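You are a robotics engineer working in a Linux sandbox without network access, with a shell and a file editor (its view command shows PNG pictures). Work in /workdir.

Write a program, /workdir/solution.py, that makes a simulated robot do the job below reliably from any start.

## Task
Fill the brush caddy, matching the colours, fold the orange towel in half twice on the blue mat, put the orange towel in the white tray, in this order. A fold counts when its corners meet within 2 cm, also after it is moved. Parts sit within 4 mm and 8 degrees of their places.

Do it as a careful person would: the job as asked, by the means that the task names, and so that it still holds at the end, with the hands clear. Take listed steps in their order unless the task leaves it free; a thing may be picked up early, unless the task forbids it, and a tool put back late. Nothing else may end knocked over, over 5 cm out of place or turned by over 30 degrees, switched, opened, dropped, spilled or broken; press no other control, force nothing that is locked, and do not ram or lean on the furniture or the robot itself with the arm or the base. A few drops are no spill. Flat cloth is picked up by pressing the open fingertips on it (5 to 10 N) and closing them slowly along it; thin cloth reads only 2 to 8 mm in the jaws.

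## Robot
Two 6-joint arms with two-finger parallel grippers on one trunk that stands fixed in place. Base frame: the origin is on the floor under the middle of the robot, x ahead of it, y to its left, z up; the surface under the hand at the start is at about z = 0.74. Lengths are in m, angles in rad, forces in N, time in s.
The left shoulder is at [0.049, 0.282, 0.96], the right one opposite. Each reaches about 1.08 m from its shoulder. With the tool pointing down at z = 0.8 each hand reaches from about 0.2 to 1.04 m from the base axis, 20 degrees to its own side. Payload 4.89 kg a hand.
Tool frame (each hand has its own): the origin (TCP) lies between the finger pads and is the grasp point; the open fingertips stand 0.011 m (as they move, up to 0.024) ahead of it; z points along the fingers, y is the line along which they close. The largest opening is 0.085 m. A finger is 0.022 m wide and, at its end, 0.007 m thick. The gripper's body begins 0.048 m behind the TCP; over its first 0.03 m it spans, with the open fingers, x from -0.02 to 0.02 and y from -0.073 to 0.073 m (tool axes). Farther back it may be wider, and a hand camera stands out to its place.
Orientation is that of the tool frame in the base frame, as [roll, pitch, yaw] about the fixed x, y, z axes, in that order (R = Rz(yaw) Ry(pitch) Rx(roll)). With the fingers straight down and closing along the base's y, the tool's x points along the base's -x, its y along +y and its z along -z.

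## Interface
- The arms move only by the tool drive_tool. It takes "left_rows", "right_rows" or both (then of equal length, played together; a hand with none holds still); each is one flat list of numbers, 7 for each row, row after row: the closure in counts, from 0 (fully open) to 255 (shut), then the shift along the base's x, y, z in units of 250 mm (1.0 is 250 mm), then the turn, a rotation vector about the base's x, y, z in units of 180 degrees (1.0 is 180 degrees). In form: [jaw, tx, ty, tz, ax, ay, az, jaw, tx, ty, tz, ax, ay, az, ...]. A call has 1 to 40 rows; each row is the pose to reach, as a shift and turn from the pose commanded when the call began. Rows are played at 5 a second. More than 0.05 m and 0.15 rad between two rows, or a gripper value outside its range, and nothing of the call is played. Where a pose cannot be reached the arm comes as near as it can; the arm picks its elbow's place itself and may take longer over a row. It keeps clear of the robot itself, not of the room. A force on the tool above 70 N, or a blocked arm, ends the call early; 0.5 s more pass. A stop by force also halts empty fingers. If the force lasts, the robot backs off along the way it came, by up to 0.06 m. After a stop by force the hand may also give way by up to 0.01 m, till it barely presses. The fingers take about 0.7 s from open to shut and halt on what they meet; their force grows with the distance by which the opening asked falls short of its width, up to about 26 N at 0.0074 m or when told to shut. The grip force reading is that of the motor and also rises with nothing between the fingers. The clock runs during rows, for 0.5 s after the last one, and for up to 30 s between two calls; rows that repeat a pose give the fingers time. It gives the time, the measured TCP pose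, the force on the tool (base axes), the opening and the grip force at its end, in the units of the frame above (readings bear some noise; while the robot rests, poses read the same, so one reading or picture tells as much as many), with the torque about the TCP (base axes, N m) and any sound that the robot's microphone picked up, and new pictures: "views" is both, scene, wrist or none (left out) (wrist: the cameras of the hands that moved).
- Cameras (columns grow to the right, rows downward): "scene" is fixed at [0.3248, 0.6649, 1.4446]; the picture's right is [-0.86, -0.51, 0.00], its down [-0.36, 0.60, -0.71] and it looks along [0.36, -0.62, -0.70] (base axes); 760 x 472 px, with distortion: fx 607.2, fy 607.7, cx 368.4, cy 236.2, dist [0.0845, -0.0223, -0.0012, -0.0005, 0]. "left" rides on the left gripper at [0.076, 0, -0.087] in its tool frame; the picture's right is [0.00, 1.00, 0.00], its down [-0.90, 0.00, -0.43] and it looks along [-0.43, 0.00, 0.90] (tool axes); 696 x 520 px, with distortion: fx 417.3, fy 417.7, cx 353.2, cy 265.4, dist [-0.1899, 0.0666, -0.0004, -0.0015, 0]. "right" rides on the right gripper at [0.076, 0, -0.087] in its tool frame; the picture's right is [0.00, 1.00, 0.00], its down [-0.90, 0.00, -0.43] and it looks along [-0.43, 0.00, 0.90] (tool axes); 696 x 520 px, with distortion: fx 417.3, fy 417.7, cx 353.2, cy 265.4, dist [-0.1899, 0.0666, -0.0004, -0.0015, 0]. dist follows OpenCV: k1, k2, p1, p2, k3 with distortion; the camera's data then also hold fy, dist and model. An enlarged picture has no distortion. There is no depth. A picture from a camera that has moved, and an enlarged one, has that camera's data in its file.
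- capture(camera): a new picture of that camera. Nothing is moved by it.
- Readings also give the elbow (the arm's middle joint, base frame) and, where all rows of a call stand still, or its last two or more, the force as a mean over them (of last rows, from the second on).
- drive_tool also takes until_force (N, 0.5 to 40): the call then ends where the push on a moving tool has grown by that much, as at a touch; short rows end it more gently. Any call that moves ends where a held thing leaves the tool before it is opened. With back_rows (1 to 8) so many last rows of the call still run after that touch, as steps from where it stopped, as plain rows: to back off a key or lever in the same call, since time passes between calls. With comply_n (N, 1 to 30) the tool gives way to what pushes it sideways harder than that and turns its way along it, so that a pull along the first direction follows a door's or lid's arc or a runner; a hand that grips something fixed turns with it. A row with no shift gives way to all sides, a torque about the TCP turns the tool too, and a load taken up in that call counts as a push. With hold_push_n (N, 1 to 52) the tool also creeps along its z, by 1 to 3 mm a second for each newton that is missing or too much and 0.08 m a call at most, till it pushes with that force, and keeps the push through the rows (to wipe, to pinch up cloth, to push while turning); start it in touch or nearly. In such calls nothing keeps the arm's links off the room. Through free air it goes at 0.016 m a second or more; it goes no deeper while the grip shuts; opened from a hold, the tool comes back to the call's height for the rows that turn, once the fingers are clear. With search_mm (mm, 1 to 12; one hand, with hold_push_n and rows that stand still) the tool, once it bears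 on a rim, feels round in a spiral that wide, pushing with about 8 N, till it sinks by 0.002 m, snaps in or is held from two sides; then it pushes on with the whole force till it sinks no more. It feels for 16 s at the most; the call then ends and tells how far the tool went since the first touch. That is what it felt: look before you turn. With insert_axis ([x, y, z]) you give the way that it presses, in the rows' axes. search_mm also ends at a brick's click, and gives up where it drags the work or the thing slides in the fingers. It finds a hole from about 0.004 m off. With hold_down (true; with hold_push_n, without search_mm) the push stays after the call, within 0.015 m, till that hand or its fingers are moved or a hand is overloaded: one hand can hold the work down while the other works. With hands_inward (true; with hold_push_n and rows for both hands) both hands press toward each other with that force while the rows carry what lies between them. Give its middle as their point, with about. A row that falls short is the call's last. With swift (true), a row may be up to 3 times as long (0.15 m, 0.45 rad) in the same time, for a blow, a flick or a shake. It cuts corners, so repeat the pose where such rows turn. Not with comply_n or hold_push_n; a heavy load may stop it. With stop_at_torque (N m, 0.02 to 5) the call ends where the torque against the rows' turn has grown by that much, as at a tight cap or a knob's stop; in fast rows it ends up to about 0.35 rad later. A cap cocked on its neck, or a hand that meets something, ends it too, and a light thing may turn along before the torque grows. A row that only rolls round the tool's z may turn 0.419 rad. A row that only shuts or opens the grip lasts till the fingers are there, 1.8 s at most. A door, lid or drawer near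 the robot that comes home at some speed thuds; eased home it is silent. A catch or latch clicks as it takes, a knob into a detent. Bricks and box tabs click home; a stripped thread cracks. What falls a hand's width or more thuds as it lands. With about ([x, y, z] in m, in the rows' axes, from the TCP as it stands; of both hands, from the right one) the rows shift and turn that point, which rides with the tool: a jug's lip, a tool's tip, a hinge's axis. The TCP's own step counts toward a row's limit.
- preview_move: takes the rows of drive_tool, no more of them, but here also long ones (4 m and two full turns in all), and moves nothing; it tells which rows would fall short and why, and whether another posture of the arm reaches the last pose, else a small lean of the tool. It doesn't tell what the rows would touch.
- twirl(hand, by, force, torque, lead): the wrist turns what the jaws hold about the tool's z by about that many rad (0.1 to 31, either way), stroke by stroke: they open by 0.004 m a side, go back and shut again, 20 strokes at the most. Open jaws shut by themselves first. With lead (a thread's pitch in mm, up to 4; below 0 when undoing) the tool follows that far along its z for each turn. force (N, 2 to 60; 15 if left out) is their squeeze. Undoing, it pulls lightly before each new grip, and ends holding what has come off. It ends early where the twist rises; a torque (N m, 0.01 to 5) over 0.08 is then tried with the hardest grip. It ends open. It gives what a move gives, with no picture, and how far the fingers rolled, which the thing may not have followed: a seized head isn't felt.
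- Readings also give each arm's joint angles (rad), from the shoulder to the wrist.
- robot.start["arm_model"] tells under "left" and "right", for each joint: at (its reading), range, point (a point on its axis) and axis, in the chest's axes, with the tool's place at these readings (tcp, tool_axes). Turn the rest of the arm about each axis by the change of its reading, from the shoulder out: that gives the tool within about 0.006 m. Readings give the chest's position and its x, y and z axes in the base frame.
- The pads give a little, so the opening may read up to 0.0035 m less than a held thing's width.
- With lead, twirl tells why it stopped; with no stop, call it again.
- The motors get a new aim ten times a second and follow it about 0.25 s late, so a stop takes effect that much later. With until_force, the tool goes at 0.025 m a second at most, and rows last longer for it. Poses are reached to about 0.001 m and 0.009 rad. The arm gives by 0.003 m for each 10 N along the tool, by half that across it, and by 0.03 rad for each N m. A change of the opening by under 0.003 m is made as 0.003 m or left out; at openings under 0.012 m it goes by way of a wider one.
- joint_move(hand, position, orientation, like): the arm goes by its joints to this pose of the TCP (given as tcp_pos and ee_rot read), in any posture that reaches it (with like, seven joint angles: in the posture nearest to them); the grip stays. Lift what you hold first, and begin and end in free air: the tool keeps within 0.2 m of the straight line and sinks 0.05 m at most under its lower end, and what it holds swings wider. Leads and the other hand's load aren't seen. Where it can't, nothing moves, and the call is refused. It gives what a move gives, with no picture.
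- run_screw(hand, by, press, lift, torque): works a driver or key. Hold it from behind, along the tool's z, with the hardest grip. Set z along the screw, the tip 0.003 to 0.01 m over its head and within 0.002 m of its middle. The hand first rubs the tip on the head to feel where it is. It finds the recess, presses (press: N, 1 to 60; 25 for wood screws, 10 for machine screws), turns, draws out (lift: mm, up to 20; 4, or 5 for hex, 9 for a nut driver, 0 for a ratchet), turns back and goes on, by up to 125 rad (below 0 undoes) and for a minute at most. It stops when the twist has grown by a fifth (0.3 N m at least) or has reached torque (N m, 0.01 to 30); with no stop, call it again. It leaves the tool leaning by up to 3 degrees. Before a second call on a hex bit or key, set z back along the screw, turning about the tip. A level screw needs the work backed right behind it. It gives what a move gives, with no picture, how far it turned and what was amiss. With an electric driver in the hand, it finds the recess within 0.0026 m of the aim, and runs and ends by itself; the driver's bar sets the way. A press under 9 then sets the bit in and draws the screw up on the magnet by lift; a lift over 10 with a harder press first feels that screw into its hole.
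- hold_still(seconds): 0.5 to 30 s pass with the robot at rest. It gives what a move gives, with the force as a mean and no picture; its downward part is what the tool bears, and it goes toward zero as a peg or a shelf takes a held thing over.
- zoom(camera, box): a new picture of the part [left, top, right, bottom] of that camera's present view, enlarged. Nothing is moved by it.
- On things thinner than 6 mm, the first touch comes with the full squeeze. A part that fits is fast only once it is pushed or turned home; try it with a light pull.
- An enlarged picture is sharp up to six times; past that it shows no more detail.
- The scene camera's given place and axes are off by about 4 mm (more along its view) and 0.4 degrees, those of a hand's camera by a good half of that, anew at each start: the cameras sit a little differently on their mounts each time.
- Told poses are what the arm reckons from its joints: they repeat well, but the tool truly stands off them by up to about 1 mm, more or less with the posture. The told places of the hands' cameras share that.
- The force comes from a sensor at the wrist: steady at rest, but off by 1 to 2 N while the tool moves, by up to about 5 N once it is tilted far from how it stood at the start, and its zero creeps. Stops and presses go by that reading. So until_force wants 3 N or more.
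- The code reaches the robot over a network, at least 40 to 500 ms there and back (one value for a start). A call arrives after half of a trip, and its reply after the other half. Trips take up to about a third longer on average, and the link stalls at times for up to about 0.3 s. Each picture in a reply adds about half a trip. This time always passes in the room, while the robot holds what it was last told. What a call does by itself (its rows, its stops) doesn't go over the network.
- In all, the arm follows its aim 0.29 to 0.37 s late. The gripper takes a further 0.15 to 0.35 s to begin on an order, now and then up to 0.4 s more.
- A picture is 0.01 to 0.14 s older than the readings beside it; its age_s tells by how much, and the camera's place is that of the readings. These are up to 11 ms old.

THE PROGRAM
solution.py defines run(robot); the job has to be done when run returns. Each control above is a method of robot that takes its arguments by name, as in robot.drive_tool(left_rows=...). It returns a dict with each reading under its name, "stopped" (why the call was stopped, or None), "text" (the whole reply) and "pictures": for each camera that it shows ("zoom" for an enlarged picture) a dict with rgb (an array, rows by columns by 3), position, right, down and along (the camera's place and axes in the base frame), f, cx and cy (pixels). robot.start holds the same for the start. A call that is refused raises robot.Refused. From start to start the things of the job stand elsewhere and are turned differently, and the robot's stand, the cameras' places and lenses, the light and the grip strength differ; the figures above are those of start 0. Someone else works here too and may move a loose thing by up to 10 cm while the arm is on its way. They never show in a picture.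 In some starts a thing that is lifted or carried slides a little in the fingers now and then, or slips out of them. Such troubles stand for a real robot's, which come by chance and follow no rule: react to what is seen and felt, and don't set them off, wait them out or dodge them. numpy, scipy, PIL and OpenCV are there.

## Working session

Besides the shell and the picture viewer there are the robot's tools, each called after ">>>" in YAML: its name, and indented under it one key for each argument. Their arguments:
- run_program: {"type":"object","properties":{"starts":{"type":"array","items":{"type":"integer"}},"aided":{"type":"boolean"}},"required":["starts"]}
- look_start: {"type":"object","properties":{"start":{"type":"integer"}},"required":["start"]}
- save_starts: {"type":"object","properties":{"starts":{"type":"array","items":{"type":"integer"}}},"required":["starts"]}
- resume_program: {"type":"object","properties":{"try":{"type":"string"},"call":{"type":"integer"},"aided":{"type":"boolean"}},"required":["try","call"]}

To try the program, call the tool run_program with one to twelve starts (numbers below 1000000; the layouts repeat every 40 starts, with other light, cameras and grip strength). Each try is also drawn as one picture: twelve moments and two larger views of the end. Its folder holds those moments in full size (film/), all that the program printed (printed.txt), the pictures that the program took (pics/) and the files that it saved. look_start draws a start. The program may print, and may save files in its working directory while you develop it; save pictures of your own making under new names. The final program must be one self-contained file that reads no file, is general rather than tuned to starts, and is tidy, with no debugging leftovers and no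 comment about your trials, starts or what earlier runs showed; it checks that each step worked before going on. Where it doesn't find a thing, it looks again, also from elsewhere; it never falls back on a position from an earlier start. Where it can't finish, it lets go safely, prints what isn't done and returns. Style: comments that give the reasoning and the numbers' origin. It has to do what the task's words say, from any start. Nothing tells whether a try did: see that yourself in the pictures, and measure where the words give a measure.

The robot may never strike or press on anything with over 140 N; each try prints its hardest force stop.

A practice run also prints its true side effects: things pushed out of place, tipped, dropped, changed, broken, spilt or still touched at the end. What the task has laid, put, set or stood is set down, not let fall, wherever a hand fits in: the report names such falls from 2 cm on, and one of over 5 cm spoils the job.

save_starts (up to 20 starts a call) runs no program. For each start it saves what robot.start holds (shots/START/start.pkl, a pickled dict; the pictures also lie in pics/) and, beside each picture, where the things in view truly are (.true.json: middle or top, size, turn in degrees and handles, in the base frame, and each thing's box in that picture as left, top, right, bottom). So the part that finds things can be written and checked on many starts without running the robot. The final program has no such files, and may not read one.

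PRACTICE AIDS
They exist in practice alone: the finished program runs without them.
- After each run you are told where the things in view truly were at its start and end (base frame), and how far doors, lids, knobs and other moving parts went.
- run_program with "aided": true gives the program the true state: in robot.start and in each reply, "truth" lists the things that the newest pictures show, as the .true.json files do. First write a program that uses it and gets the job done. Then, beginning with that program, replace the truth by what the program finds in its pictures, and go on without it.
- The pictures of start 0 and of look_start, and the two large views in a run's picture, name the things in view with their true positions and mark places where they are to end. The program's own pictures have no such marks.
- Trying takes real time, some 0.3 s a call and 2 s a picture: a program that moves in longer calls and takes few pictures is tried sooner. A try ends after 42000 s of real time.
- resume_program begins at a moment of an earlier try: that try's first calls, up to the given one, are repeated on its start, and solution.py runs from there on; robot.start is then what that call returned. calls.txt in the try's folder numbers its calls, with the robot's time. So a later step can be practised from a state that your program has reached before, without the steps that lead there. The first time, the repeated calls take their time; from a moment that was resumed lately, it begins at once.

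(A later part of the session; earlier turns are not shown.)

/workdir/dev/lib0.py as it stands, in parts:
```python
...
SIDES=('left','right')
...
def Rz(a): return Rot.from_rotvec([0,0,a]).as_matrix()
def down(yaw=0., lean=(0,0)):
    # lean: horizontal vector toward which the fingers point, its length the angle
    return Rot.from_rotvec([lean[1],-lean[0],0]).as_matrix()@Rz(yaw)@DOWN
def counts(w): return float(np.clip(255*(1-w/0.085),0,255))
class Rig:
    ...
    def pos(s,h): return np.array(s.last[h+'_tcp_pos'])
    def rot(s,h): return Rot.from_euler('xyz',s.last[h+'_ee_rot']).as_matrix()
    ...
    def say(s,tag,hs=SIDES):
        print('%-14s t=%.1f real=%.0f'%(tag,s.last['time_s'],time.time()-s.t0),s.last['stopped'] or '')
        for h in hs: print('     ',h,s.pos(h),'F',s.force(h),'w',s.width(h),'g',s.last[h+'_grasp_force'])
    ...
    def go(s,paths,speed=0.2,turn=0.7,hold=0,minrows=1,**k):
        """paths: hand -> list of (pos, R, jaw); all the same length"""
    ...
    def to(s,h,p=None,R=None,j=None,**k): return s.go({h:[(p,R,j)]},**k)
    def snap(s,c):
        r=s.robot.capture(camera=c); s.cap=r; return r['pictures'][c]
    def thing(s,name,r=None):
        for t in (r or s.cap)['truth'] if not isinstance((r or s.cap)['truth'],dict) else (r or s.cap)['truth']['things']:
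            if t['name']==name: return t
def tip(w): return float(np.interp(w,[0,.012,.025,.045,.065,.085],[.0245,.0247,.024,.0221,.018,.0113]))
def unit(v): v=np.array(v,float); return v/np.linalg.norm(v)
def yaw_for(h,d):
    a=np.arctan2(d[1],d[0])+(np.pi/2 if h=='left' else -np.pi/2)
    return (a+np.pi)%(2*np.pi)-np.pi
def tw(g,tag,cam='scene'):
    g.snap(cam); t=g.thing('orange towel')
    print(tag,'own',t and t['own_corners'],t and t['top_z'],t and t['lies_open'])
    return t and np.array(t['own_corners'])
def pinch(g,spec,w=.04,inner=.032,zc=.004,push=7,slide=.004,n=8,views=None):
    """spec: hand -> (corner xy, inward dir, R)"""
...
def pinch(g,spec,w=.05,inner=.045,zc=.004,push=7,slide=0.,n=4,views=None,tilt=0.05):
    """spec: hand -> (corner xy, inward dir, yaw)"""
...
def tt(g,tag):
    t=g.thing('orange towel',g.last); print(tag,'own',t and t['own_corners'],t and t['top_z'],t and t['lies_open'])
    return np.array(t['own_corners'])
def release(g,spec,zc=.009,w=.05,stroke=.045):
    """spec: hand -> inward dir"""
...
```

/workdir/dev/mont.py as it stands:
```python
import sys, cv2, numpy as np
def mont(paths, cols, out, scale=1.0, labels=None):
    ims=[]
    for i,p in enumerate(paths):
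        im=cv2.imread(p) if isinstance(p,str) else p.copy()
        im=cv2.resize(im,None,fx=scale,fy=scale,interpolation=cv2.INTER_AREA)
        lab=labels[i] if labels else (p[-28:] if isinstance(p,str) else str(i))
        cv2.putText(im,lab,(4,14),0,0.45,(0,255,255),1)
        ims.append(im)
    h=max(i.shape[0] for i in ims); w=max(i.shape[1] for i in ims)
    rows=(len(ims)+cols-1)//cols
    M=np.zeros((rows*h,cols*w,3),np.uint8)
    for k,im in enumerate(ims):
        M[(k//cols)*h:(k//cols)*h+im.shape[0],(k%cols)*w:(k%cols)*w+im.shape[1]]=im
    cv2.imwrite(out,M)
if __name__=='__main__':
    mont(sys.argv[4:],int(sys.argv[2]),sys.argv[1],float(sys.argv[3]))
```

View /workdir/view/a.png

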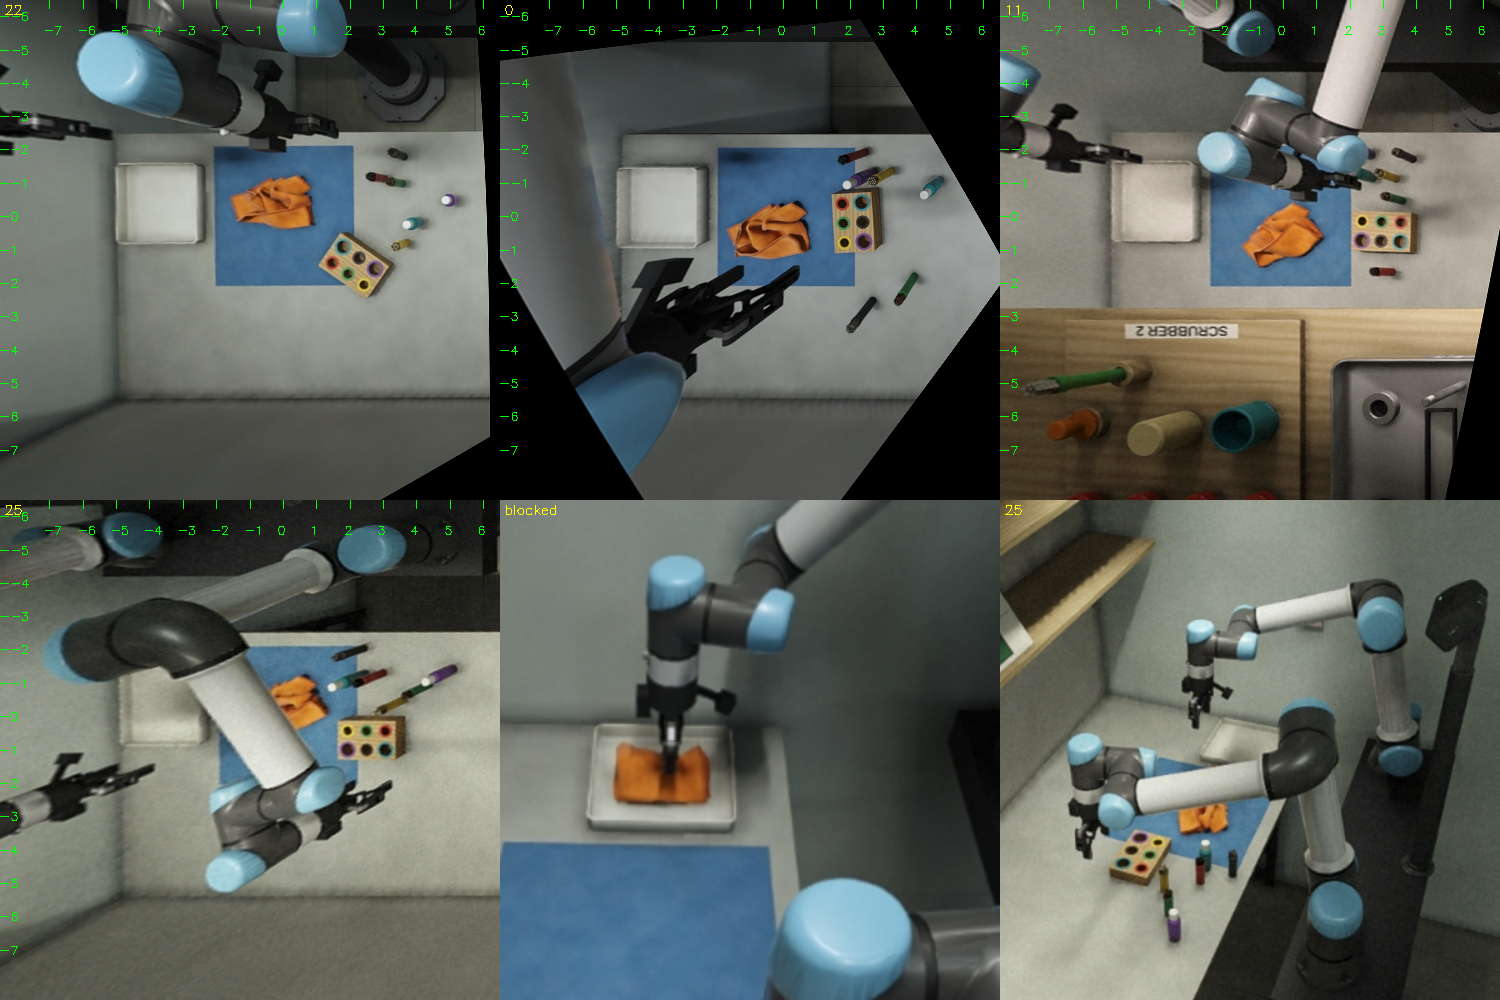

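```bash
cd /workdir && cat > dev/e5.py <<'E'
def run(robot):
    g=Rig(robot)
    oc=tw(g,'start'); mat=np.array(g.thing('blue mat')['top']); tray=np.array(g.thing('white tray')['centre'])
    T=g.thing('orange towel'); ce=np.array(T['centre']); print(T['corners'])
    h='right'; w=.06; d=np.array([0,-1.]); tilt=.12
    edge=np.array([oc[:,0].mean()+.06,max(c[1] for c in T['corners'])+.003])
    c=edge+d*(.052-w/2-tilt*tip(w))
    g.go({h:[([*c,.83],down(0,d*tilt),counts(w)),([*c,.74+.02+tip(w)],None,None)]},views='wrist'); g.say('low',[h])
    g.to(h,[*c,.74+.005+tip(w)],speed=.015,until_force=5); g.say('touch',[h])
    g.to(h,minrows=3,hold_push_n=9); g.say('press',[h])
    g.to(h,g.pos(h)+[*(d*.02),0],None,255,minrows=8,hold=3,hold_push_n=9,views='wrist'); g.say('pinch',[h]); tt(g,'pinch')
    f=g.pos(h)+g.rot(h)[:,2]*.0245
    def at(p,t):
        R=down(0,d*t); return (np.array(p)-R[:,2]*.0245,R,None)
    g.go({h:[at(f+[0,-.005,.04],.15),at(f+[0,-.05,.17],.5)]},speed=.1,views='both'); g.say('up',[h]); tt(g,'up')
    q=np.array([*(tray[:2]+f[:2]-ce[:2]),f[2]+.004])
    g.go({h:[at(q+[0,-.095,.17],.5)]},speed=.12,hold=2,views='both'); tt(g,'over')
    g.go({h:[at(q+[0,-.095,.12],.6),at(q+[0,-.05,.07],.6)]},speed=.08,views='both'); tt(g,'half')
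    g.go({h:[at(q+[0,-.01,.02],.4),at(q+[0,0,.006],.2)]},speed=.08,views='wrist'); tt(g,'down'); g.say('down',[h])
    g.to(h,g.pos(h)+[0,.02,.004],None,counts(.06),minrows=4,hold=2,views='wrist'); tt(g,'open'); g.say('open',[h])
    g.go({h:[(g.pos(h)+[0,0,.06],None,None),([q[0]-.04,q[1]+.02,.93],down(0,d*.2),0)]},views='both'); tt(g,'end')
E
cat dev/lib0.py dev/e5.py > solution.py
```

```text
(no output)
```

>>> resume_program:
  try: "runs/007_start22"
  call: 56
  aided: true

```text
start 22: the program ran to its end; ended at 142 s after 11 calls; force stops 0; side effects: none; picture: runs/009_start22/film.png
truly, at the start (base frame, m): brush caddy middle [0.839, 0.147, 0.758], turned 55.0 degrees; red dauber brush middle [0.586, 0.222, 0.784], turned -59.0 degrees; green dauber brush middle [0.6, 0.275, 0.784], turned -179.0 degrees; yellow dauber brush middle [0.777, 0.288, 0.784], turned -39.0 degrees; black dauber brush middle [0.52, 0.282, 0.784], turned 22.0 degrees; teal bottle middle [0.717, 0.325, 0.79], turned 38.0 degrees; purple bottle middle [0.652, 0.43, 0.79], turned -142.0 degrees; orange towel middle [0.659, -0.094, 0.759], its own corners [[0.612, 0.005, 0.743], [0.579, -0.113, 0.743], [0.637, -0.237, 0.743], [0.663, -0.001, 0.761]], 29% lying open; blue mat top [0.695, -0.08, 0.74], turned 90.0 degrees; tray top [0.655, -0.43, 0.744], turned -90.0 degrees; white tray middle [0.655, -0.43, 0.755], turned -90.0 degrees
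truly, at the end (base frame, m): brush caddy middle [0.839, 0.147, 0.758], turned 55.0 degrees; red dauber brush middle [0.586, 0.222, 0.784], turned -59.0 degrees; green dauber brush middle [0.6, 0.275, 0.784], turned -179.0 degrees; yellow dauber brush middle [0.777, 0.288, 0.784], turned -39.0 degrees; black dauber brush middle [0.52, 0.282, 0.784], turned 22.0 degrees; teal bottle middle [0.717, 0.325, 0.79], turned 38.0 degrees; purple bottle middle [0.652, 0.43, 0.79], turned -142.0 degrees; orange towel middle [0.651, -0.42, 0.759], its own corners [[0.573, -0.471, 0.778], [0.584, -0.503, 0.767], [0.572, -0.479, 0.752], [0.589, -0.461, 0.746]], 26% lying open; blue mat top [0.695, -0.08, 0.74], turned 90.0 degrees; tray top [0.655, -0.43, 0.744], turned -90.0 degrees; white tray middle [0.655, -0.43, 0.755], turned -90.0 degrees
start own [[0.546, -0.274, 0.766], [0.546, -0.291, 0.745], [0.536, -0.253, 0.747], [0.545, -0.263, 0.743]] 0.781 0.28
[[0.54, -0.116, 0.759], [0.546, -0.291, 0.745], [0.696, -0.271, 0.772], [0.694, -0.124, 0.748]]
low            t=119.6 real=3 
      right [ 0.6034 -0.1329  0.7779] F [0.  0.  0.1] w 0.0604 g 0.1
touch          t=121.4 real=8 
      right [ 0.6034 -0.1325  0.7666] F [-1.5  0.7  4.7] w 0.0609 g 0.8
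press          t=123.0 real=15 
      right [ 0.6037 -0.1325  0.7652] F [-2.3  0.3  7.7] w 0.0615 g 2.5
pinch          t=126.6 real=38 
      right [ 0.6044 -0.1508  0.7743] F [-0.3  3.1 10.2] w 0.0116 g 19.5
pinch own [[0.543, -0.264, 0.768], [0.542, -0.282, 0.745], [0.533, -0.244, 0.747], [0.542, -0.255, 0.743]] 0.78 0.24
up             t=129.4 real=55 
      right [ 0.603  -0.1936  0.9371] F [-1.8 -0.1 -0.4] w 0.01 g 15.7
up own [[0.531, -0.23, 0.82], [0.541, -0.224, 0.781], [0.529, -0.204, 0.803], [0.544, -0.184, 0.771]] 0.942 0.11
over own [[0.574, -0.512, 0.829], [0.586, -0.51, 0.79], [0.574, -0.489, 0.809], [0.587, -0.47, 0.779]] 0.95 0.11
half own [[0.571, -0.48, 0.774], [0.583, -0.511, 0.763], [0.57, -0.486, 0.75], [0.588, -0.467, 0.746]] 0.848 0.17
down own [[0.574, -0.469, 0.778], [0.585, -0.502, 0.767], [0.572, -0.478, 0.752], [0.59, -0.461, 0.746]] 0.797 0.23
down           t=137.9 real=107 
      right [ 0.6463 -0.3827  0.7859] F [-0.7 -1.7  4.7] w 0.01 g 15.7
open own [[0.573, -0.471, 0.778], [0.584, -0.503, 0.767], [0.572, -0.479, 0.752], [0.589, -0.461, 0.746]] 0.784 0.26
open           t=139.9 real=117 
      right [ 0.6456 -0.3624  0.7881] F [-0.8 -0.7  0. ] w 0.0609 g 0.0
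end own [[0.573, -0.471, 0.778], [0.584, -0.503, 0.767], [0.572, -0.479, 0.752], [0.589, -0.461, 0.746]] 0.783 0.26
```

```bash
cd /workdir; R=$(ls -d runs/* | tail -1)/pics; python3 dev/mont.py view/a.png 4 0.55 $(ls $R/*right.png | sort | tail -8) 
```

```text
(no output)
```

View /workdir/view/a.png

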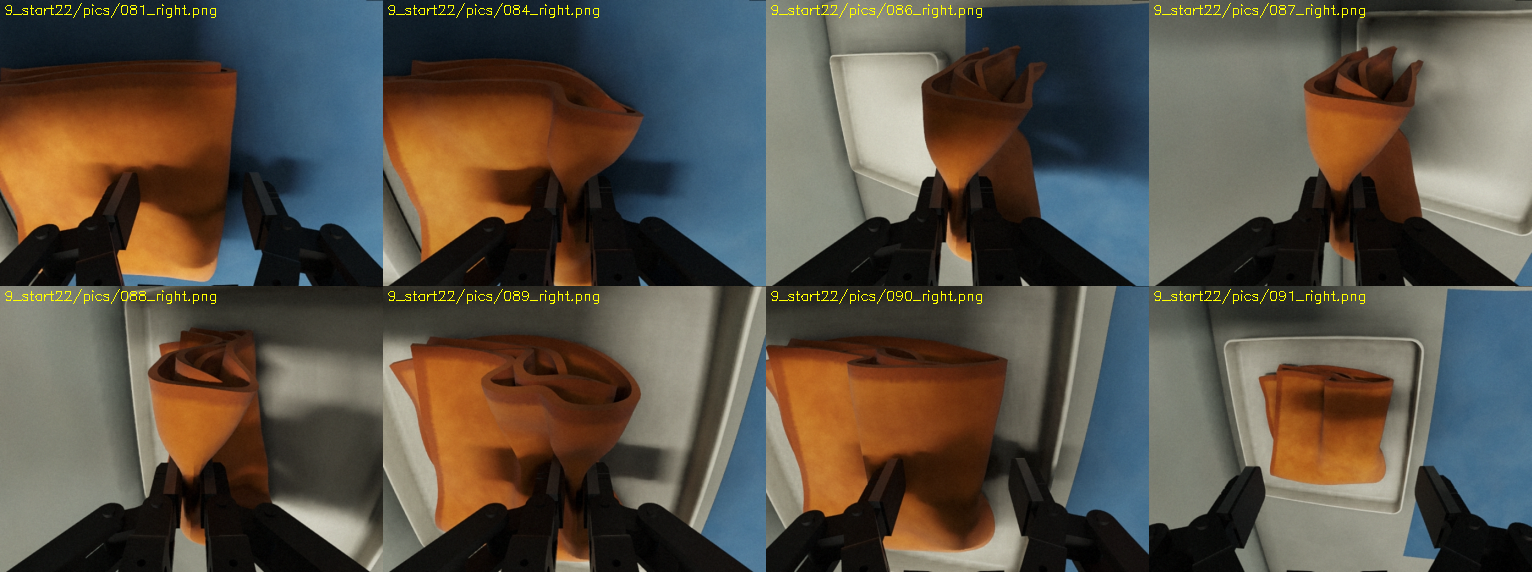

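```bash
cd /workdir && sed -n '30,36p' runs/006_start22/calls.txt; cat >> dev/lib0.py <<'E'
def spread_of(oc):
    D=np.linalg.norm(oc[:,None,:2]-oc[None,:,:2],axis=2)
    print('   rel mm',np.round((oc[:,:2]-oc[:,:2].mean(0))*1000).tolist(),'max %.1f'%(D.max()*1000))
def fold1(g,bias=.008):
    oc=tt(g,'flat'); mat=np.array(g.thing('blue mat',g.robot.start)['top'])
    D={'left':[1,-1],'right':[1,1]}
    C={'left':oc[1],'right':oc[2]}
    pinch(g,{h:(C[h],D[h],yaw_for(h,D[h])) for h in SIDES},n=6,slide=.01)
    g.go({h:[(g.pos(h)+[0,0,.02],None,None)] for h in SIDES}); g.say('up')
    y=mat[1]-.04; x=mat[0]; s=.13; xn=x-.17
    def both(W,**k): g.go({'left':[([a,y+s,z],down(np.pi/4),None) for a,z in W],'right':[([a,y-s,z],down(-np.pi/4),None) for a,z in W]},**k)
    both([(xn+.05,.95),(xn-.01,1.07)],speed=.15,hold=2); g.say('hung'); tt(g,'hung')
    both([(xn,1.045),(xn+.17,.905),(xn+.09,.86)],speed=.12,views='wrist'); oc=tt(g,'back')
    m=(oc[0]+oc[3])[:2]/2; u=unit((oc[0]-oc[3])[:2]); n=np.array([u[1],-u[0]])
    g.go({h:[([*(m+u*(sg*s-bias)+n*.027),.74+.016+.0245],None,None)] for h,sg in (('left',1),('right',-1))},speed=.1); g.say('on'); tt(g,'on')
    release(g,D,zc=.015); oc=tt(g,'fold1'); print('  1-0',(oc[1]-oc[0])*1000,'2-3',(oc[2]-oc[3])*1000)
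def fold2(g):
    h='right'; oc=tt(g,'strip')
    c=(oc[0]+oc[1])[:2]/2; e=(oc[2]+oc[3])[:2]/2; d=unit(e-c); n=np.array([-d[1],d[0]]); c=c+n*.06
    yaw=yaw_for('left',d)
    g.go({'right':[(g.pos('right')+[0,0,.1],None,None),([*c,.9],down(yaw),counts(.05))],'left':[(g.pos('left')+[0,.1,.2],None,None),([.55,.33,1.0],down(-.8),0)]})
    pinch(g,{h:(c,d,yaw)},n=6,slide=.012,zc=.007,tilt=.1,push=9); tt(g,'pinched')
    g.to(h,g.pos(h)+[*(d*.01),.04]); g.say('up',[h])
    def at(s,z,t): 
        R=down(yaw,-d*t); return (np.array([*(c+d*s),.74+z])-R[:,2]*.0245,R,None)
    g.go({h:[at(.08,.10,0),at(.15,.125,.2)]},speed=.12,views='wrist'); oc=tt(g,'top')
    L=((oc[2]+oc[3])[:2]/2-c)@d
    g.go({h:[at(.22,.09,.5),at(L-.045,.035,.7)]},speed=.12); tt(g,'down')
    g.to(h,None,None,counts(.03),hold=1)
    g.go({h:[(at(L+.02,.04,.7)[0],None,None),(at(L+.02,.1,.7)[0],None,None)]},speed=.08)
    g.to(h,[c[0],e[1]+.08,.93],down(0),0,views='wrist'); spread_of(tt(g,'fold2'))
def transfer(g,mode,w=.06,margin=.017,side=.05,rel=.012):
    h='right'; oc=tt(g,'packet'); spread_of(oc); tray=np.array(g.thing('white tray',g.robot.start)['centre'])
    k=oc[:,:2].mean(0); ce=np.array(g.thing('orange towel',g.last)['centre'][:2])
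    ex,ey=np.array([1.,0]),np.array([0,1.])
    d,n=(ex,ey) if mode=='near' else (ey,ex)
    c=k+d*(margin+w/2)+n*side
    yaw=np.pi/2 if mode=='near' else 0
    g.go({h:[([*c,.83],down(yaw),counts(w)),([*c,.74+.02+tip(w)],None,None)]})
    g.to(h,[*c,.74+.008+tip(w)],speed=.02,until_force=6); g.say('touch',[h])
    g.to(h,minrows=2,hold_push_n=10)
    g.to(h,None,None,255,minrows=4,hold=1,hold_push_n=10,views='wrist'); g.say('pinch',[h]); spread_of(tt(g,'pinch'))
    f=g.pos(h)+g.rot(h)[:,2]*.0245
    Q=Rz(-np.pi/2)[:2,:2]; d2=Q@d
    def at(p,y,l):
        R=down(y,l); return (np.array(p)-R[:,2]*.0245,R,None)
    wall=np.array([0,-.15])*(mode!='near')
    g.go({h:[at(f+[*(d*.005),.04],yaw,d*.1),at(f+[*(d*.04),.15],yaw,d*.3)]},speed=.1,views='wrist'); g.say('up',[h]); tt(g,'up')
    q=np.array([*(tray[:2]+[0,.01]+Q@(k+d*(margin+w*.8)+n*side-ce)),f[2]+.004]); y2=yaw-np.pi/2
    g.go({h:[at(q+[*(d2*.06),.14],y2,d2*.5+wall)]},speed=.12,hold=1); tt(g,'over')
    g.go({h:[at(q+[*(d2*.06),.09],y2,d2*.6+wall),at(q+[*(d2*.03),.05],y2,d2*.6+wall),at(q+[0,0,rel],y2,d2*.4+wall)]},speed=.08,views='wrist'); tt(g,'down'); g.say('down',[h])
    g.to(h,g.pos(h)+[*(-d2*.02),.012],None,counts(.06),minrows=4,hold=2,views='wrist'); tt(g,'open'); g.say('open',[h])
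    g.go({h:[(g.pos(h)+[0,0,.06],None,None),([tray[0]-.03,tray[1]+.05,.93],down(0,[0,-.2]),0)]},views='wrist'); spread_of(tt(g,'end'))
E
cat > dev/e6.py <<'E'
def run(robot):
    g=Rig(robot)
    fold1(g); fold2(g); transfer(g,'near')
E
cat dev/lib0.py dev/e6.py > solution.py
```

```text
30 64.5 s drive_tool
31 67.5 s drive_tool
32 68.6 s drive_tool
33 68.8 s capture
34 70.7 s drive_tool
35 72.0 s drive_tool
36 73.4 s drive_tool
```

```bash
cd /workdir && sed -i "s/g.thing('blue mat',g.robot.start)/g.thing('blue mat',g.scene)/; s/g.thing('white tray',g.robot.start)/g.thing('white tray',g.scene)/" dev/lib0.py && cat > dev/e6.py <<'E'
def run(robot):
    g=Rig(robot); g.snap('scene'); g.scene=g.cap
    fold1(g); fold2(g); transfer(g,'near')
E
cat dev/lib0.py dev/e6.py > solution.py
```

```text
(no output)
```

>>> resume_program:
  try: "runs/006_start22"
  call: 32
  aided: true

```text
start 22: the program ran to its end; ended at 139 s after 30 calls; force stops 0; side effects: none; picture: runs/010_start22/film.png
truly, at the start (base frame, m): brush caddy middle [0.839, 0.147, 0.758], turned 55.0 degrees; red dauber brush middle [0.586, 0.222, 0.784], turned -59.0 degrees; green dauber brush middle [0.6, 0.275, 0.784], turned -179.0 degrees; yellow dauber brush middle [0.777, 0.288, 0.784], turned -39.0 degrees; black dauber brush middle [0.52, 0.282, 0.784], turned 22.0 degrees; teal bottle middle [0.717, 0.325, 0.79], turned 38.0 degrees; purple bottle middle [0.652, 0.43, 0.79], turned -142.0 degrees; orange towel middle [0.659, -0.094, 0.759], its own corners [[0.612, 0.005, 0.743], [0.579, -0.113, 0.743], [0.637, -0.237, 0.743], [0.663, -0.001, 0.761]], 29% lying open; blue mat top [0.695, -0.08, 0.74], turned 90.0 degrees; tray top [0.655, -0.43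, 0.744], turned -90.0 degrees; white tray middle [0.655, -0.43, 0.755], turned -90.0 degrees
truly, at the end (base frame, m): brush caddy middle [0.839, 0.147, 0.758], turned 55.0 degrees; red dauber brush middle [0.586, 0.222, 0.784], turned -59.0 degrees; green dauber brush middle [0.6, 0.275, 0.784], turned -179.0 degrees; yellow dauber brush middle [0.777, 0.288, 0.784], turned -39.0 degrees; black dauber brush middle [0.52, 0.282, 0.784], turned 22.0 degrees; teal bottle middle [0.717, 0.325, 0.79], turned 38.0 degrees; purple bottle middle [0.652, 0.43, 0.79], turned -142.0 degrees; orange towel middle [0.654, -0.481, 0.772], its own corners [[0.669, -0.397, 0.779], [0.591, -0.508, 0.747], [0.585, -0.514, 0.747], [0.626, -0.44, 0.746]], 18% lying open; blue mat top [0.695, -0.08, 0.74], turned 90.0 degrees; tray top [0.654, -0.436, 0.744], turned -88.0 degrees; white tray middle [0.654, -0.436, 0.755], turned -88.0 degrees
2 g 1.7
pinch          t=101.8 real=102 
      right [0.6328 0.0167 0.7685] F [-0.8 -2.9 11.4] w 0.0133 g 19.2
pinched own [[0.582, 0.046, 0.744], [0.579, 0.049, 0.764], [0.57, -0.26, 0.752], [0.564, -0.256, 0.743]] 0.775 0.44
up             t=103.9 real=112 
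      right [0.632  0.0074 0.8028] F [-0.3 -0.1 -0.8] w 0.0088 g 19.9
top own [[0.648, -0.068, 0.825], [0.558, -0.089, 0.875], [0.57, -0.259, 0.752], [0.565, -0.255, 0.743]] 0.894 0.28
down own [[0.653, -0.164, 0.775], [0.551, -0.233, 0.792], [0.57, -0.259, 0.752], [0.565, -0.255, 0.743]] 0.803 0.24
fold2 own [[0.65, -0.174, 0.771], [0.551, -0.252, 0.763], [0.57, -0.259, 0.752], [0.565, -0.255, 0.743]] 0.804 0.24
   rel mm [[66.0, 61.0], [-33.0, -17.0], [-14.0, -24.0], [-19.0, -20.0]] max 126.0
packet own [[0.65, -0.174, 0.771], [0.551, -0.252, 0.763], [0.57, -0.259, 0.752], [0.565, -0.255, 0.743]] 0.804 0.24
   rel mm [[66.0, 61.0], [-33.0, -17.0], [-14.0, -24.0], [-19.0, -20.0]] max 126.0
touch          t=120.0 real=162 stopped in row 4 (right hand): the force on the tool changed by as much as was asked; the commanded pose now lies on the row's line, as far along as the tool got
      right [ 0.6316 -0.1845  0.7762] F [-1.3 -0.1  5.3] w 0.0604 g 1.6
pinch          t=125.8 real=199 
      right [ 0.6315 -0.1854  0.7792] F [-2.5 -1.  10.3] w 0.0207 g 18.3
pinch own [[0.631, -0.181, 0.796], [0.565, -0.248, 0.765], [0.578, -0.258, 0.751], [0.565, -0.255, 0.743]] 0.796 0.21
   rel mm [[46.0, 55.0], [-20.0, -12.0], [-7.0, -22.0], [-20.0, -19.0]] max 99.2
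up             t=128.2 real=213 
      right [ 0.6636 -0.1849  0.9246] F [-1.3  0.  -0.9] w 0.0163 g 18.6
up own [[0.66, -0.18, 0.941], [0.638, -0.242, 0.825], [0.646, -0.249, 0.815], [0.589, -0.205, 0.743]] 0.941 0.14
over own [[0.659, -0.498, 0.935], [0.596, -0.493, 0.817], [0.584, -0.506, 0.81], [0.622, -0.449, 0.747]] 0.935 0.13
down own [[0.66, -0.441, 0.812], [0.59, -0.51, 0.748], [0.585, -0.514, 0.747], [0.623, -0.443, 0.747]] 0.817 0.17
down           t=135.0 real=261 
      right [ 0.65   -0.4514  0.7957] F [-0.8 -1.9  5.2] w 0.0148 g 16.2
open own [[0.669, -0.403, 0.8], [0.591, -0.508, 0.747], [0.585, -0.514, 0.747], [0.625, -0.44, 0.746]] 0.832 0.17
open           t=137.1 real=273 
      right [ 0.6492 -0.4316  0.8051] F [-1.1 -0.3 -0.1] w 0.0604 g 0.3
end own [[0.669, -0.397, 0.778], [0.591, -0.508, 0.747], [0.585, -0.514, 0.747], [0.626, -0.44, 0.746]] 0.829 0.18
   rel mm [[51.0, 68.0], [-27.0, -43.0], [-33.0, -49.0], [8.0, 25.0]] max 144.0
```

```bash
cd /workdir; R=$(ls -d runs/* | tail -1); grep -v "^      " $R/printed.txt | cut -c1-150 | head -32;  R=$R/pics; python3 dev/mont.py view/a.png 4 0.55 $(ls $R/*right.png | sort | tail -8) 
```

```text
flat own [[0.775, 0.058, 0.747], [0.463, 0.024, 0.744], [0.493, -0.285, 0.743], [0.78, -0.256, 0.743]] 0.764 0.97
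low            t=72.1 real=4 
press          t=73.5 real=8 
pinch          t=75.6 real=17 
up             t=76.6 real=22 
hung           t=80.2 real=38 
hung own [[0.606, 0.038, 0.785], [0.515, 0.011, 1.049], [0.514, -0.252, 1.048], [0.565, -0.264, 0.771]] 1.063 0.23
back own [[0.585, 0.041, 0.745], [0.614, 0.011, 0.839], [0.615, -0.251, 0.839], [0.564, -0.259, 0.743]] 0.853 0.46
on             t=86.9 real=68 
on own [[0.585, 0.042, 0.744], [0.609, 0.012, 0.759], [0.591, -0.25, 0.759], [0.564, -0.259, 0.743]] 0.773 0.47
fold1 own [[0.579, 0.047, 0.744], [0.567, 0.051, 0.759], [0.568, -0.264, 0.752], [0.563, -0.259, 0.743]] 0.77 0.47
  1-0 [-12.   4.  15.] 2-3 [ 5. -5.  9.]
strip own [[0.579, 0.047, 0.744], [0.567, 0.051, 0.759], [0.568, -0.264, 0.752], [0.563, -0.259, 0.743]] 0.77 0.47
low            t=98.1 real=86 
press          t=99.4 real=90 
pinch          t=101.8 real=102 
pinched own [[0.582, 0.046, 0.744], [0.579, 0.049, 0.764], [0.57, -0.26, 0.752], [0.564, -0.256, 0.743]] 0.775 0.44
up             t=103.9 real=112 
top own [[0.648, -0.068, 0.825], [0.558, -0.089, 0.875], [0.57, -0.259, 0.752], [0.565, -0.255, 0.743]] 0.894 0.28
down own [[0.653, -0.164, 0.775], [0.551, -0.233, 0.792], [0.57, -0.259, 0.752], [0.565, -0.255, 0.743]] 0.803 0.24
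fold2 own [[0.65, -0.174, 0.771], [0.551, -0.252, 0.763], [0.57, -0.259, 0.752], [0.565, -0.255, 0.743]] 0.804 0.24
   rel mm [[66.0, 61.0], [-33.0, -17.0], [-14.0, -24.0], [-19.0, -20.0]] max 126.0
packet own [[0.65, -0.174, 0.771], [0.551, -0.252, 0.763], [0.57, -0.259, 0.752], [0.565, -0.255, 0.743]] 0.804 0.24
   rel mm [[66.0, 61.0], [-33.0, -17.0], [-14.0, -24.0], [-19.0, -20.0]] max 126.0
touch          t=120.0 real=162 stopped in row 4 (right hand): the force on the tool changed by as much as was asked; the commanded pose now lies on t
pinch          t=125.8 real=199 
pinch own [[0.631, -0.181, 0.796], [0.565, -0.248, 0.765], [0.578, -0.258, 0.751], [0.565, -0.255, 0.743]] 0.796 0.21
   rel mm [[46.0, 55.0], [-20.0, -12.0], [-7.0, -22.0], [-20.0, -19.0]] max 99.2
up             t=128.2 real=213 
up own [[0.66, -0.18, 0.941], [0.638, -0.242, 0.825], [0.646, -0.249, 0.815], [0.589, -0.205, 0.743]] 0.941 0.14
over own [[0.659, -0.498, 0.935], [0.596, -0.493, 0.817], [0.584, -0.506, 0.81], [0.622, -0.449, 0.747]] 0.935 0.13
down own [[0.66, -0.441, 0.812], [0.59, -0.51, 0.748], [0.585, -0.514, 0.747], [0.623, -0.443, 0.747]] 0.817 0.17
```

View /workdir/view/a.png

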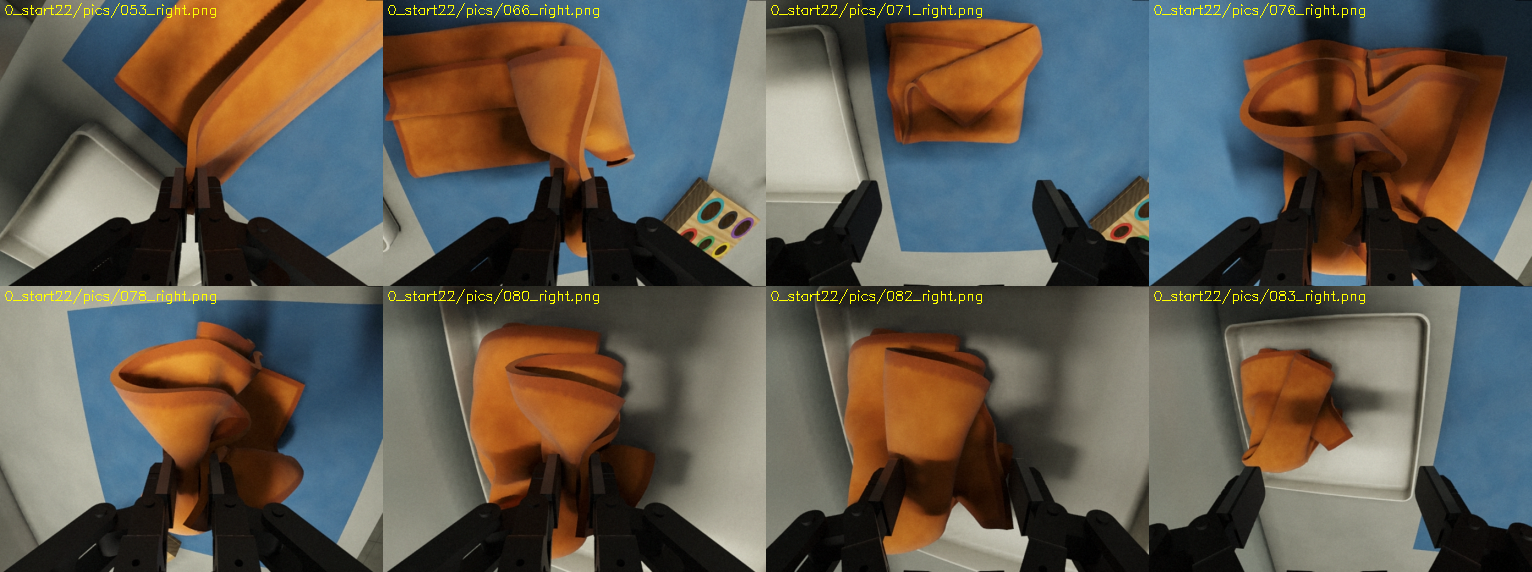

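```bash
cd /workdir && R=runs/010_start22; grep -A2 -E "^(pinch|up|on|press) " $R/printed.txt | head -14; ls $R/film | tr '\n' ' '; python3 - <<'E'
import cv2,sys,glob
sys.path.insert(0,'dev')
from mont import mont
R='runs/010_start22/'
F=sorted(glob.glob(R+'film/*'))
ims=[cv2.imread(R+'pics/053_left.png'),cv2.imread(R+'pics/066_right.png')]
mont(ims,2,'view/a.png',.9,['a','b'])
E
```

```text
press          t=73.5 real=8 
      left [0.4765 0.01   0.7627] F [-1.1 -0.6  6.9] w 0.0503 g 1.1
      right [ 0.5066 -0.2715  0.7626] F [-1.   0.7  6.5] w 0.0503 g 1.1
pinch          t=75.6 real=17 
      left [0.4841 0.0021 0.7668] F [-1.9 -3.4 10. ] w 0.0044 g 21.3
      right [ 0.5141 -0.2638  0.7666] F [-2.   3.2  8.9] w 0.0044 g 21.7
up             t=76.6 real=22 
      left [0.4828 0.0031 0.7834] F [-1.  -4.   0.5] w 0.0044 g 20.8
      right [ 0.5133 -0.2635  0.7831] F [-1.3  3.3  0. ] w 0.0044 g 21.1
--
on             t=86.9 real=68 
      left [0.6099 0.0114 0.7801] F [-1.3 -1.7  1.9] w 0.0044 g 20.8
      right [ 0.5911 -0.2489  0.781 ] F [0.  1.8 2.4] w 0.0041 g 20.7
on own [[0.585, 0.042, 0.744], [0.609, 0.012, 0.759], [0.591, -0.25, 0.759], [0.564, -0.259, 0.743]] 0.773 0.47
00_44s.png 01_50s.png 02_67s.png 03_69s.png 04_76s.png 05_84s.png 06_95s.png 07_102s.png 08_109s.png 09_118s.png 10_135s.png 11_139s.png 
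```

View /workdir/view/a.png

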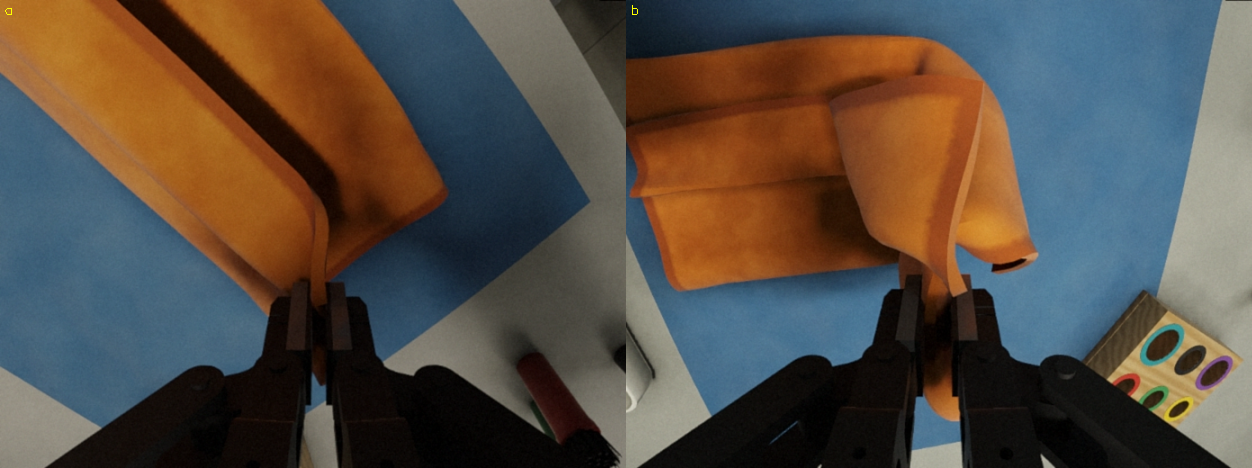

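```bash
cd /workdir && cat > dev/e7.py <<'E'
def run(robot):
    g=Rig(robot); g.snap('scene'); g.scene=g.cap
    oc=tt2(g,'flat'); mat=np.array(g.thing('blue mat',g.scene)['top'])
    D={'left':[1,-1],'right':[1,1]}
    C={'left':oc[1],'right':oc[2]}
    pinch(g,{h:(C[h],D[h],yaw_for(h,D[h])) for h in SIDES},n=6,slide=.01)
    g.go({h:[(g.pos(h)+[0,0,.02],None,None)] for h in SIDES})
    y=mat[1]-.04; x=mat[0]; s=.13; xn=x-.17
    def both(W,**k): g.go({'left':[([a,y+s,z],down(np.radians(t)),None) for a,z,t in W],'right':[([a,y-s,z],down(-np.radians(t)),None) for a,z,t in W]},**k)
    both([(xn+.05,.95,45),(xn,1.04,45),(xn-.02,1.07,45)],speed=.15,hold=2); tt2(g,'hung')
    for i in range(3): g.last=robot.hold_still(seconds=.5); tt2(g,'wait')
    for t in (70,90,110):
        both([(xn-.02,1.07,t)],hold=3); tt2(g,'yaw %d'%t); g.say('F')
    for t in (100,45):
        both([(xn-.04,1.07,t)],speed=.15,hold=2); tt2(g,'hung')
        both([(xn+.06,1.035,t)],speed=.12); tt2(g,'touch')
        both([(xn+.13,.99,t),(xn+.18,.91,45),(xn+.09,.86,45)],speed=.12,views='wrist'); tt2(g,'back %d'%t)
        if t==100: both([(xn+.05,.95,45),(xn,1.05,45)],speed=.15)
def tt2(g,tag):
    t=g.thing('orange towel',g.last); oc=np.array(t['own_corners']); print(tag,oc[0],oc[3],'centre',t['centre'],'hands',g.pos('left')); return oc
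E
cat dev/lib0.py dev/e7.py > solution.py
```

```text
(no output)
```

>>> resume_program:
  try: "runs/006_start22"
  call: 32
  aided: true

```text
start 22: the program ran to its end; ended at 107 s after 20 calls; force stops 0; side effects: wj towel is still touched; picture: runs/011_start22/film.png
truly, at the start (base frame, m): brush caddy middle [0.839, 0.147, 0.758], turned 55.0 degrees; red dauber brush middle [0.586, 0.222, 0.784], turned -59.0 degrees; green dauber brush middle [0.6, 0.275, 0.784], turned -179.0 degrees; yellow dauber brush middle [0.777, 0.288, 0.784], turned -39.0 degrees; black dauber brush middle [0.52, 0.282, 0.784], turned 22.0 degrees; teal bottle middle [0.717, 0.325, 0.79], turned 38.0 degrees; purple bottle middle [0.652, 0.43, 0.79], turned -142.0 degrees; orange towel middle [0.659, -0.094, 0.759], its own corners [[0.612, 0.005, 0.743], [0.579, -0.113, 0.743], [0.637, -0.237, 0.743], [0.663, -0.001, 0.761]], 29% lying open; blue mat top [0.695, -0.08, 0.74], turned 90.0 degrees; tray top [0.655, -0.43, 0.744], turned -90.0 degrees; white tray middle [0.655, -0.43, 0.755], turned -90.0 degrees
truly, at the end (base frame, m): brush caddy middle [0.839, 0.147, 0.758], turned 55.0 degrees; red dauber brush middle [0.586, 0.222, 0.784], turned -59.0 degrees; green dauber brush middle [0.6, 0.275, 0.784], turned -179.0 degrees; yellow dauber brush middle [0.777, 0.288, 0.784], turned -39.0 degrees; black dauber brush middle [0.52, 0.282, 0.784], turned 22.0 degrees; teal bottle middle [0.717, 0.325, 0.79], turned 38.0 degrees; purple bottle middle [0.652, 0.43, 0.79], turned -142.0 degrees; orange towel middle [0.637, -0.108, 0.767], its own corners [[0.579, 0.06, 0.743], [0.614, 0.01, 0.839], [0.613, -0.25, 0.839], [0.554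, -0.252, 0.746]], 46% lying open; blue mat top [0.695, -0.08, 0.74], turned 90.0 degrees; white tray middle [0.655, -0.43, 0.755], turned -90.0 degrees
256  0.743] centre [0.626, -0.111, 0.743] hands [0.4751 0.052  0.8904]
low            t=72.1 real=4 
      left [0.4759 0.0104 0.7653] F [-0.4 -0.2  0.4] w 0.0496 g 0.1
      right [ 0.5064 -0.2714  0.7648] F [0.2 0.4 0.2] w 0.05 g 0.0
press          t=73.5 real=7 
      left [0.4762 0.01   0.7627] F [-1.3  0.   8.3] w 0.0503 g 1.4
      right [ 0.5067 -0.2713  0.7626] F [-1.2  0.8  6.5] w 0.0503 g 1.2
pinch          t=75.6 real=16 
      left [0.4841 0.0019 0.7668] F [-2.3 -5.4 10.1] w 0.0044 g 21.3
      right [ 0.5136 -0.2641  0.7666] F [-1.7  3.9  8.5] w 0.0044 g 21.7
hung [0.596 0.038 0.785] [ 0.554 -0.264  0.771] centre [0.522, -0.112, 0.921] hands [0.5047 0.0105 1.0699]
wait [0.592 0.039 0.784] [ 0.546 -0.264  0.77 ] centre [0.521, -0.112, 0.92] hands [0.5048 0.0105 1.0698]
wait [0.588 0.04  0.783] [ 0.545 -0.264  0.77 ] centre [0.52, -0.112, 0.92] hands [0.5048 0.0105 1.0698]
wait [0.587 0.039 0.783] [ 0.542 -0.264  0.77 ] centre [0.519, -0.112, 0.92] hands [0.5048 0.0105 1.0698]
yaw 70 [0.537 0.048 0.777] [ 0.523 -0.263  0.768] centre [0.51, -0.111, 0.919] hands [0.5049 0.01   1.0702]
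F              t=85.9 real=53 
      left [0.5049 0.01   1.0702] F [ 0.3 -2.5 -0.8] w 0.0044 g 21.2
      right [ 0.5049 -0.25    1.0695] F [-0.2  1.3 -0.4] w 0.0041 g 20.6
yaw 90 [0.525 0.047 0.776] [ 0.519 -0.264  0.769] centre [0.504, -0.112, 0.919] hands [0.505  0.0097 1.0698]
F              t=87.8 real=61 
      left [0.505  0.0097 1.0698] F [-0.7 -0.9 -0.6] w 0.0044 g 20.7
      right [ 0.5052 -0.2499  1.07  ] F [-0.6  1.6 -0.1] w 0.0041 g 20.6
yaw 110 [0.518 0.051 0.776] [ 0.512 -0.26   0.764] centre [0.499, -0.109, 0.917] hands [0.5052 0.0107 1.0695]
F              t=89.8 real=69 
      left [0.5052 0.0107 1.0695] F [-1.2 -0.8  0.6] w 0.0044 g 21.0
      right [ 0.5053 -0.2501  1.0698] F [ 0.2  1.1 -0.3] w 0.0041 g 20.5
hung [0.493 0.054 0.776] [ 0.503 -0.257  0.765] centre [0.483, -0.109, 0.918] hands [0.4851 0.0096 1.0714]
touch [0.555 0.05  0.743] [ 0.543 -0.262  0.743] centre [0.576, -0.109, 0.883] hands [0.5853 0.0103 1.0345]
back 100 [0.545 0.055 0.743] [ 0.543 -0.261  0.746] centre [0.627, -0.109, 0.768] hands [0.6148 0.0094 0.8605]
hung [0.501 0.057 0.774] [ 0.498 -0.259  0.762] centre [0.501, -0.109, 0.915] hands [0.485  0.0103 1.07  ]
touch [0.583 0.059 0.743] [ 0.545 -0.253  0.743] centre [0.592, -0.108, 0.881] hands [0.5854 0.0108 1.0353]
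back 45 [0.579 0.06  0.743] [ 0.554 -0.252  0.746] centre [0.637, -0.108, 0.767] hands [0.615  0.0096 0.8602]
```

```bash
cd /workdir; R=$(ls -d runs/* | tail -1);  R=$R/pics; python3 dev/mont.py view/a.png 4 0.5 $(ls $R/*right.png $R/*left.png | sort | tail -4) 
```

```text
(no output)
```

View /workdir/view/a.png

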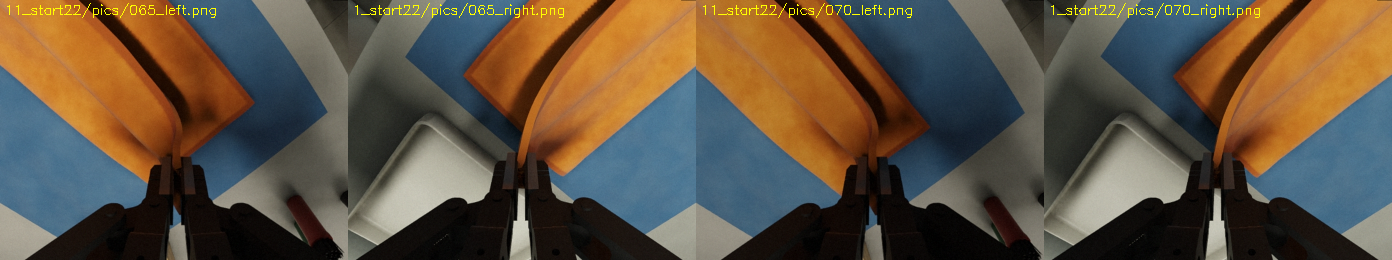

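```bash
cd /workdir && cat >> dev/lib0.py <<'E'
def fold1(g,bias=.008):
    oc=tt(g,'flat'); mat=np.array(g.thing('blue mat',g.scene)['top'])
    u=unit((oc[1]-oc[2])[:2]); n=np.array([u[1],-u[0]])
    D={'left':n-u,'right':n+u}
    C={'left':oc[1],'right':oc[2]}
    pinch(g,{h:(C[h],D[h],yaw_for(h,D[h])) for h in SIDES},n=6,slide=.012)
    g.go({h:[(g.pos(h)+[0,0,.02],None,None)] for h in SIDES}); g.say('up')
    y=mat[1]-.04; x=mat[0]; s=.13; xn=x-.17
    def both(W,**k): g.go({'left':[([a,y+s,z],down(np.radians(t)),None) for a,z,t in W],'right':[([a,y-s,z],down(-np.radians(t)),None) for a,z,t in W]},**k)
    both([(xn+.05,.95,70),(xn-.04,1.07,100)],speed=.15,hold=2); g.say('hung'); tt(g,'hung')
    both([(xn+.06,1.035,100),(xn+.13,.99,100),(xn+.18,.91,45),(xn+.10,.86,45)],speed=.12,views='wrist'); oc=tt(g,'back')
    m=(oc[0]+oc[3])[:2]/2; u=unit((oc[0]-oc[3])[:2]); n=np.array([u[1],-u[0]]); a=np.arctan2(n[1],n[0])
    g.go({h:[([*(m+u*(sg*s-bias)+n*.027),.74+.016+.0245],down(a+sg*np.pi/4),None)] for h,sg in (('left',1),('right',-1))},speed=.1); g.say('on'); tt(g,'on')
    release(g,{'left':n-u,'right':n+u},zc=.015); oc=tt(g,'fold1'); print('  1-0',(oc[1]-oc[0])*1000,'2-3',(oc[2]-oc[3])*1000)
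E
cat dev/lib0.py dev/e6.py > solution.py
```

```text
(no output)
```

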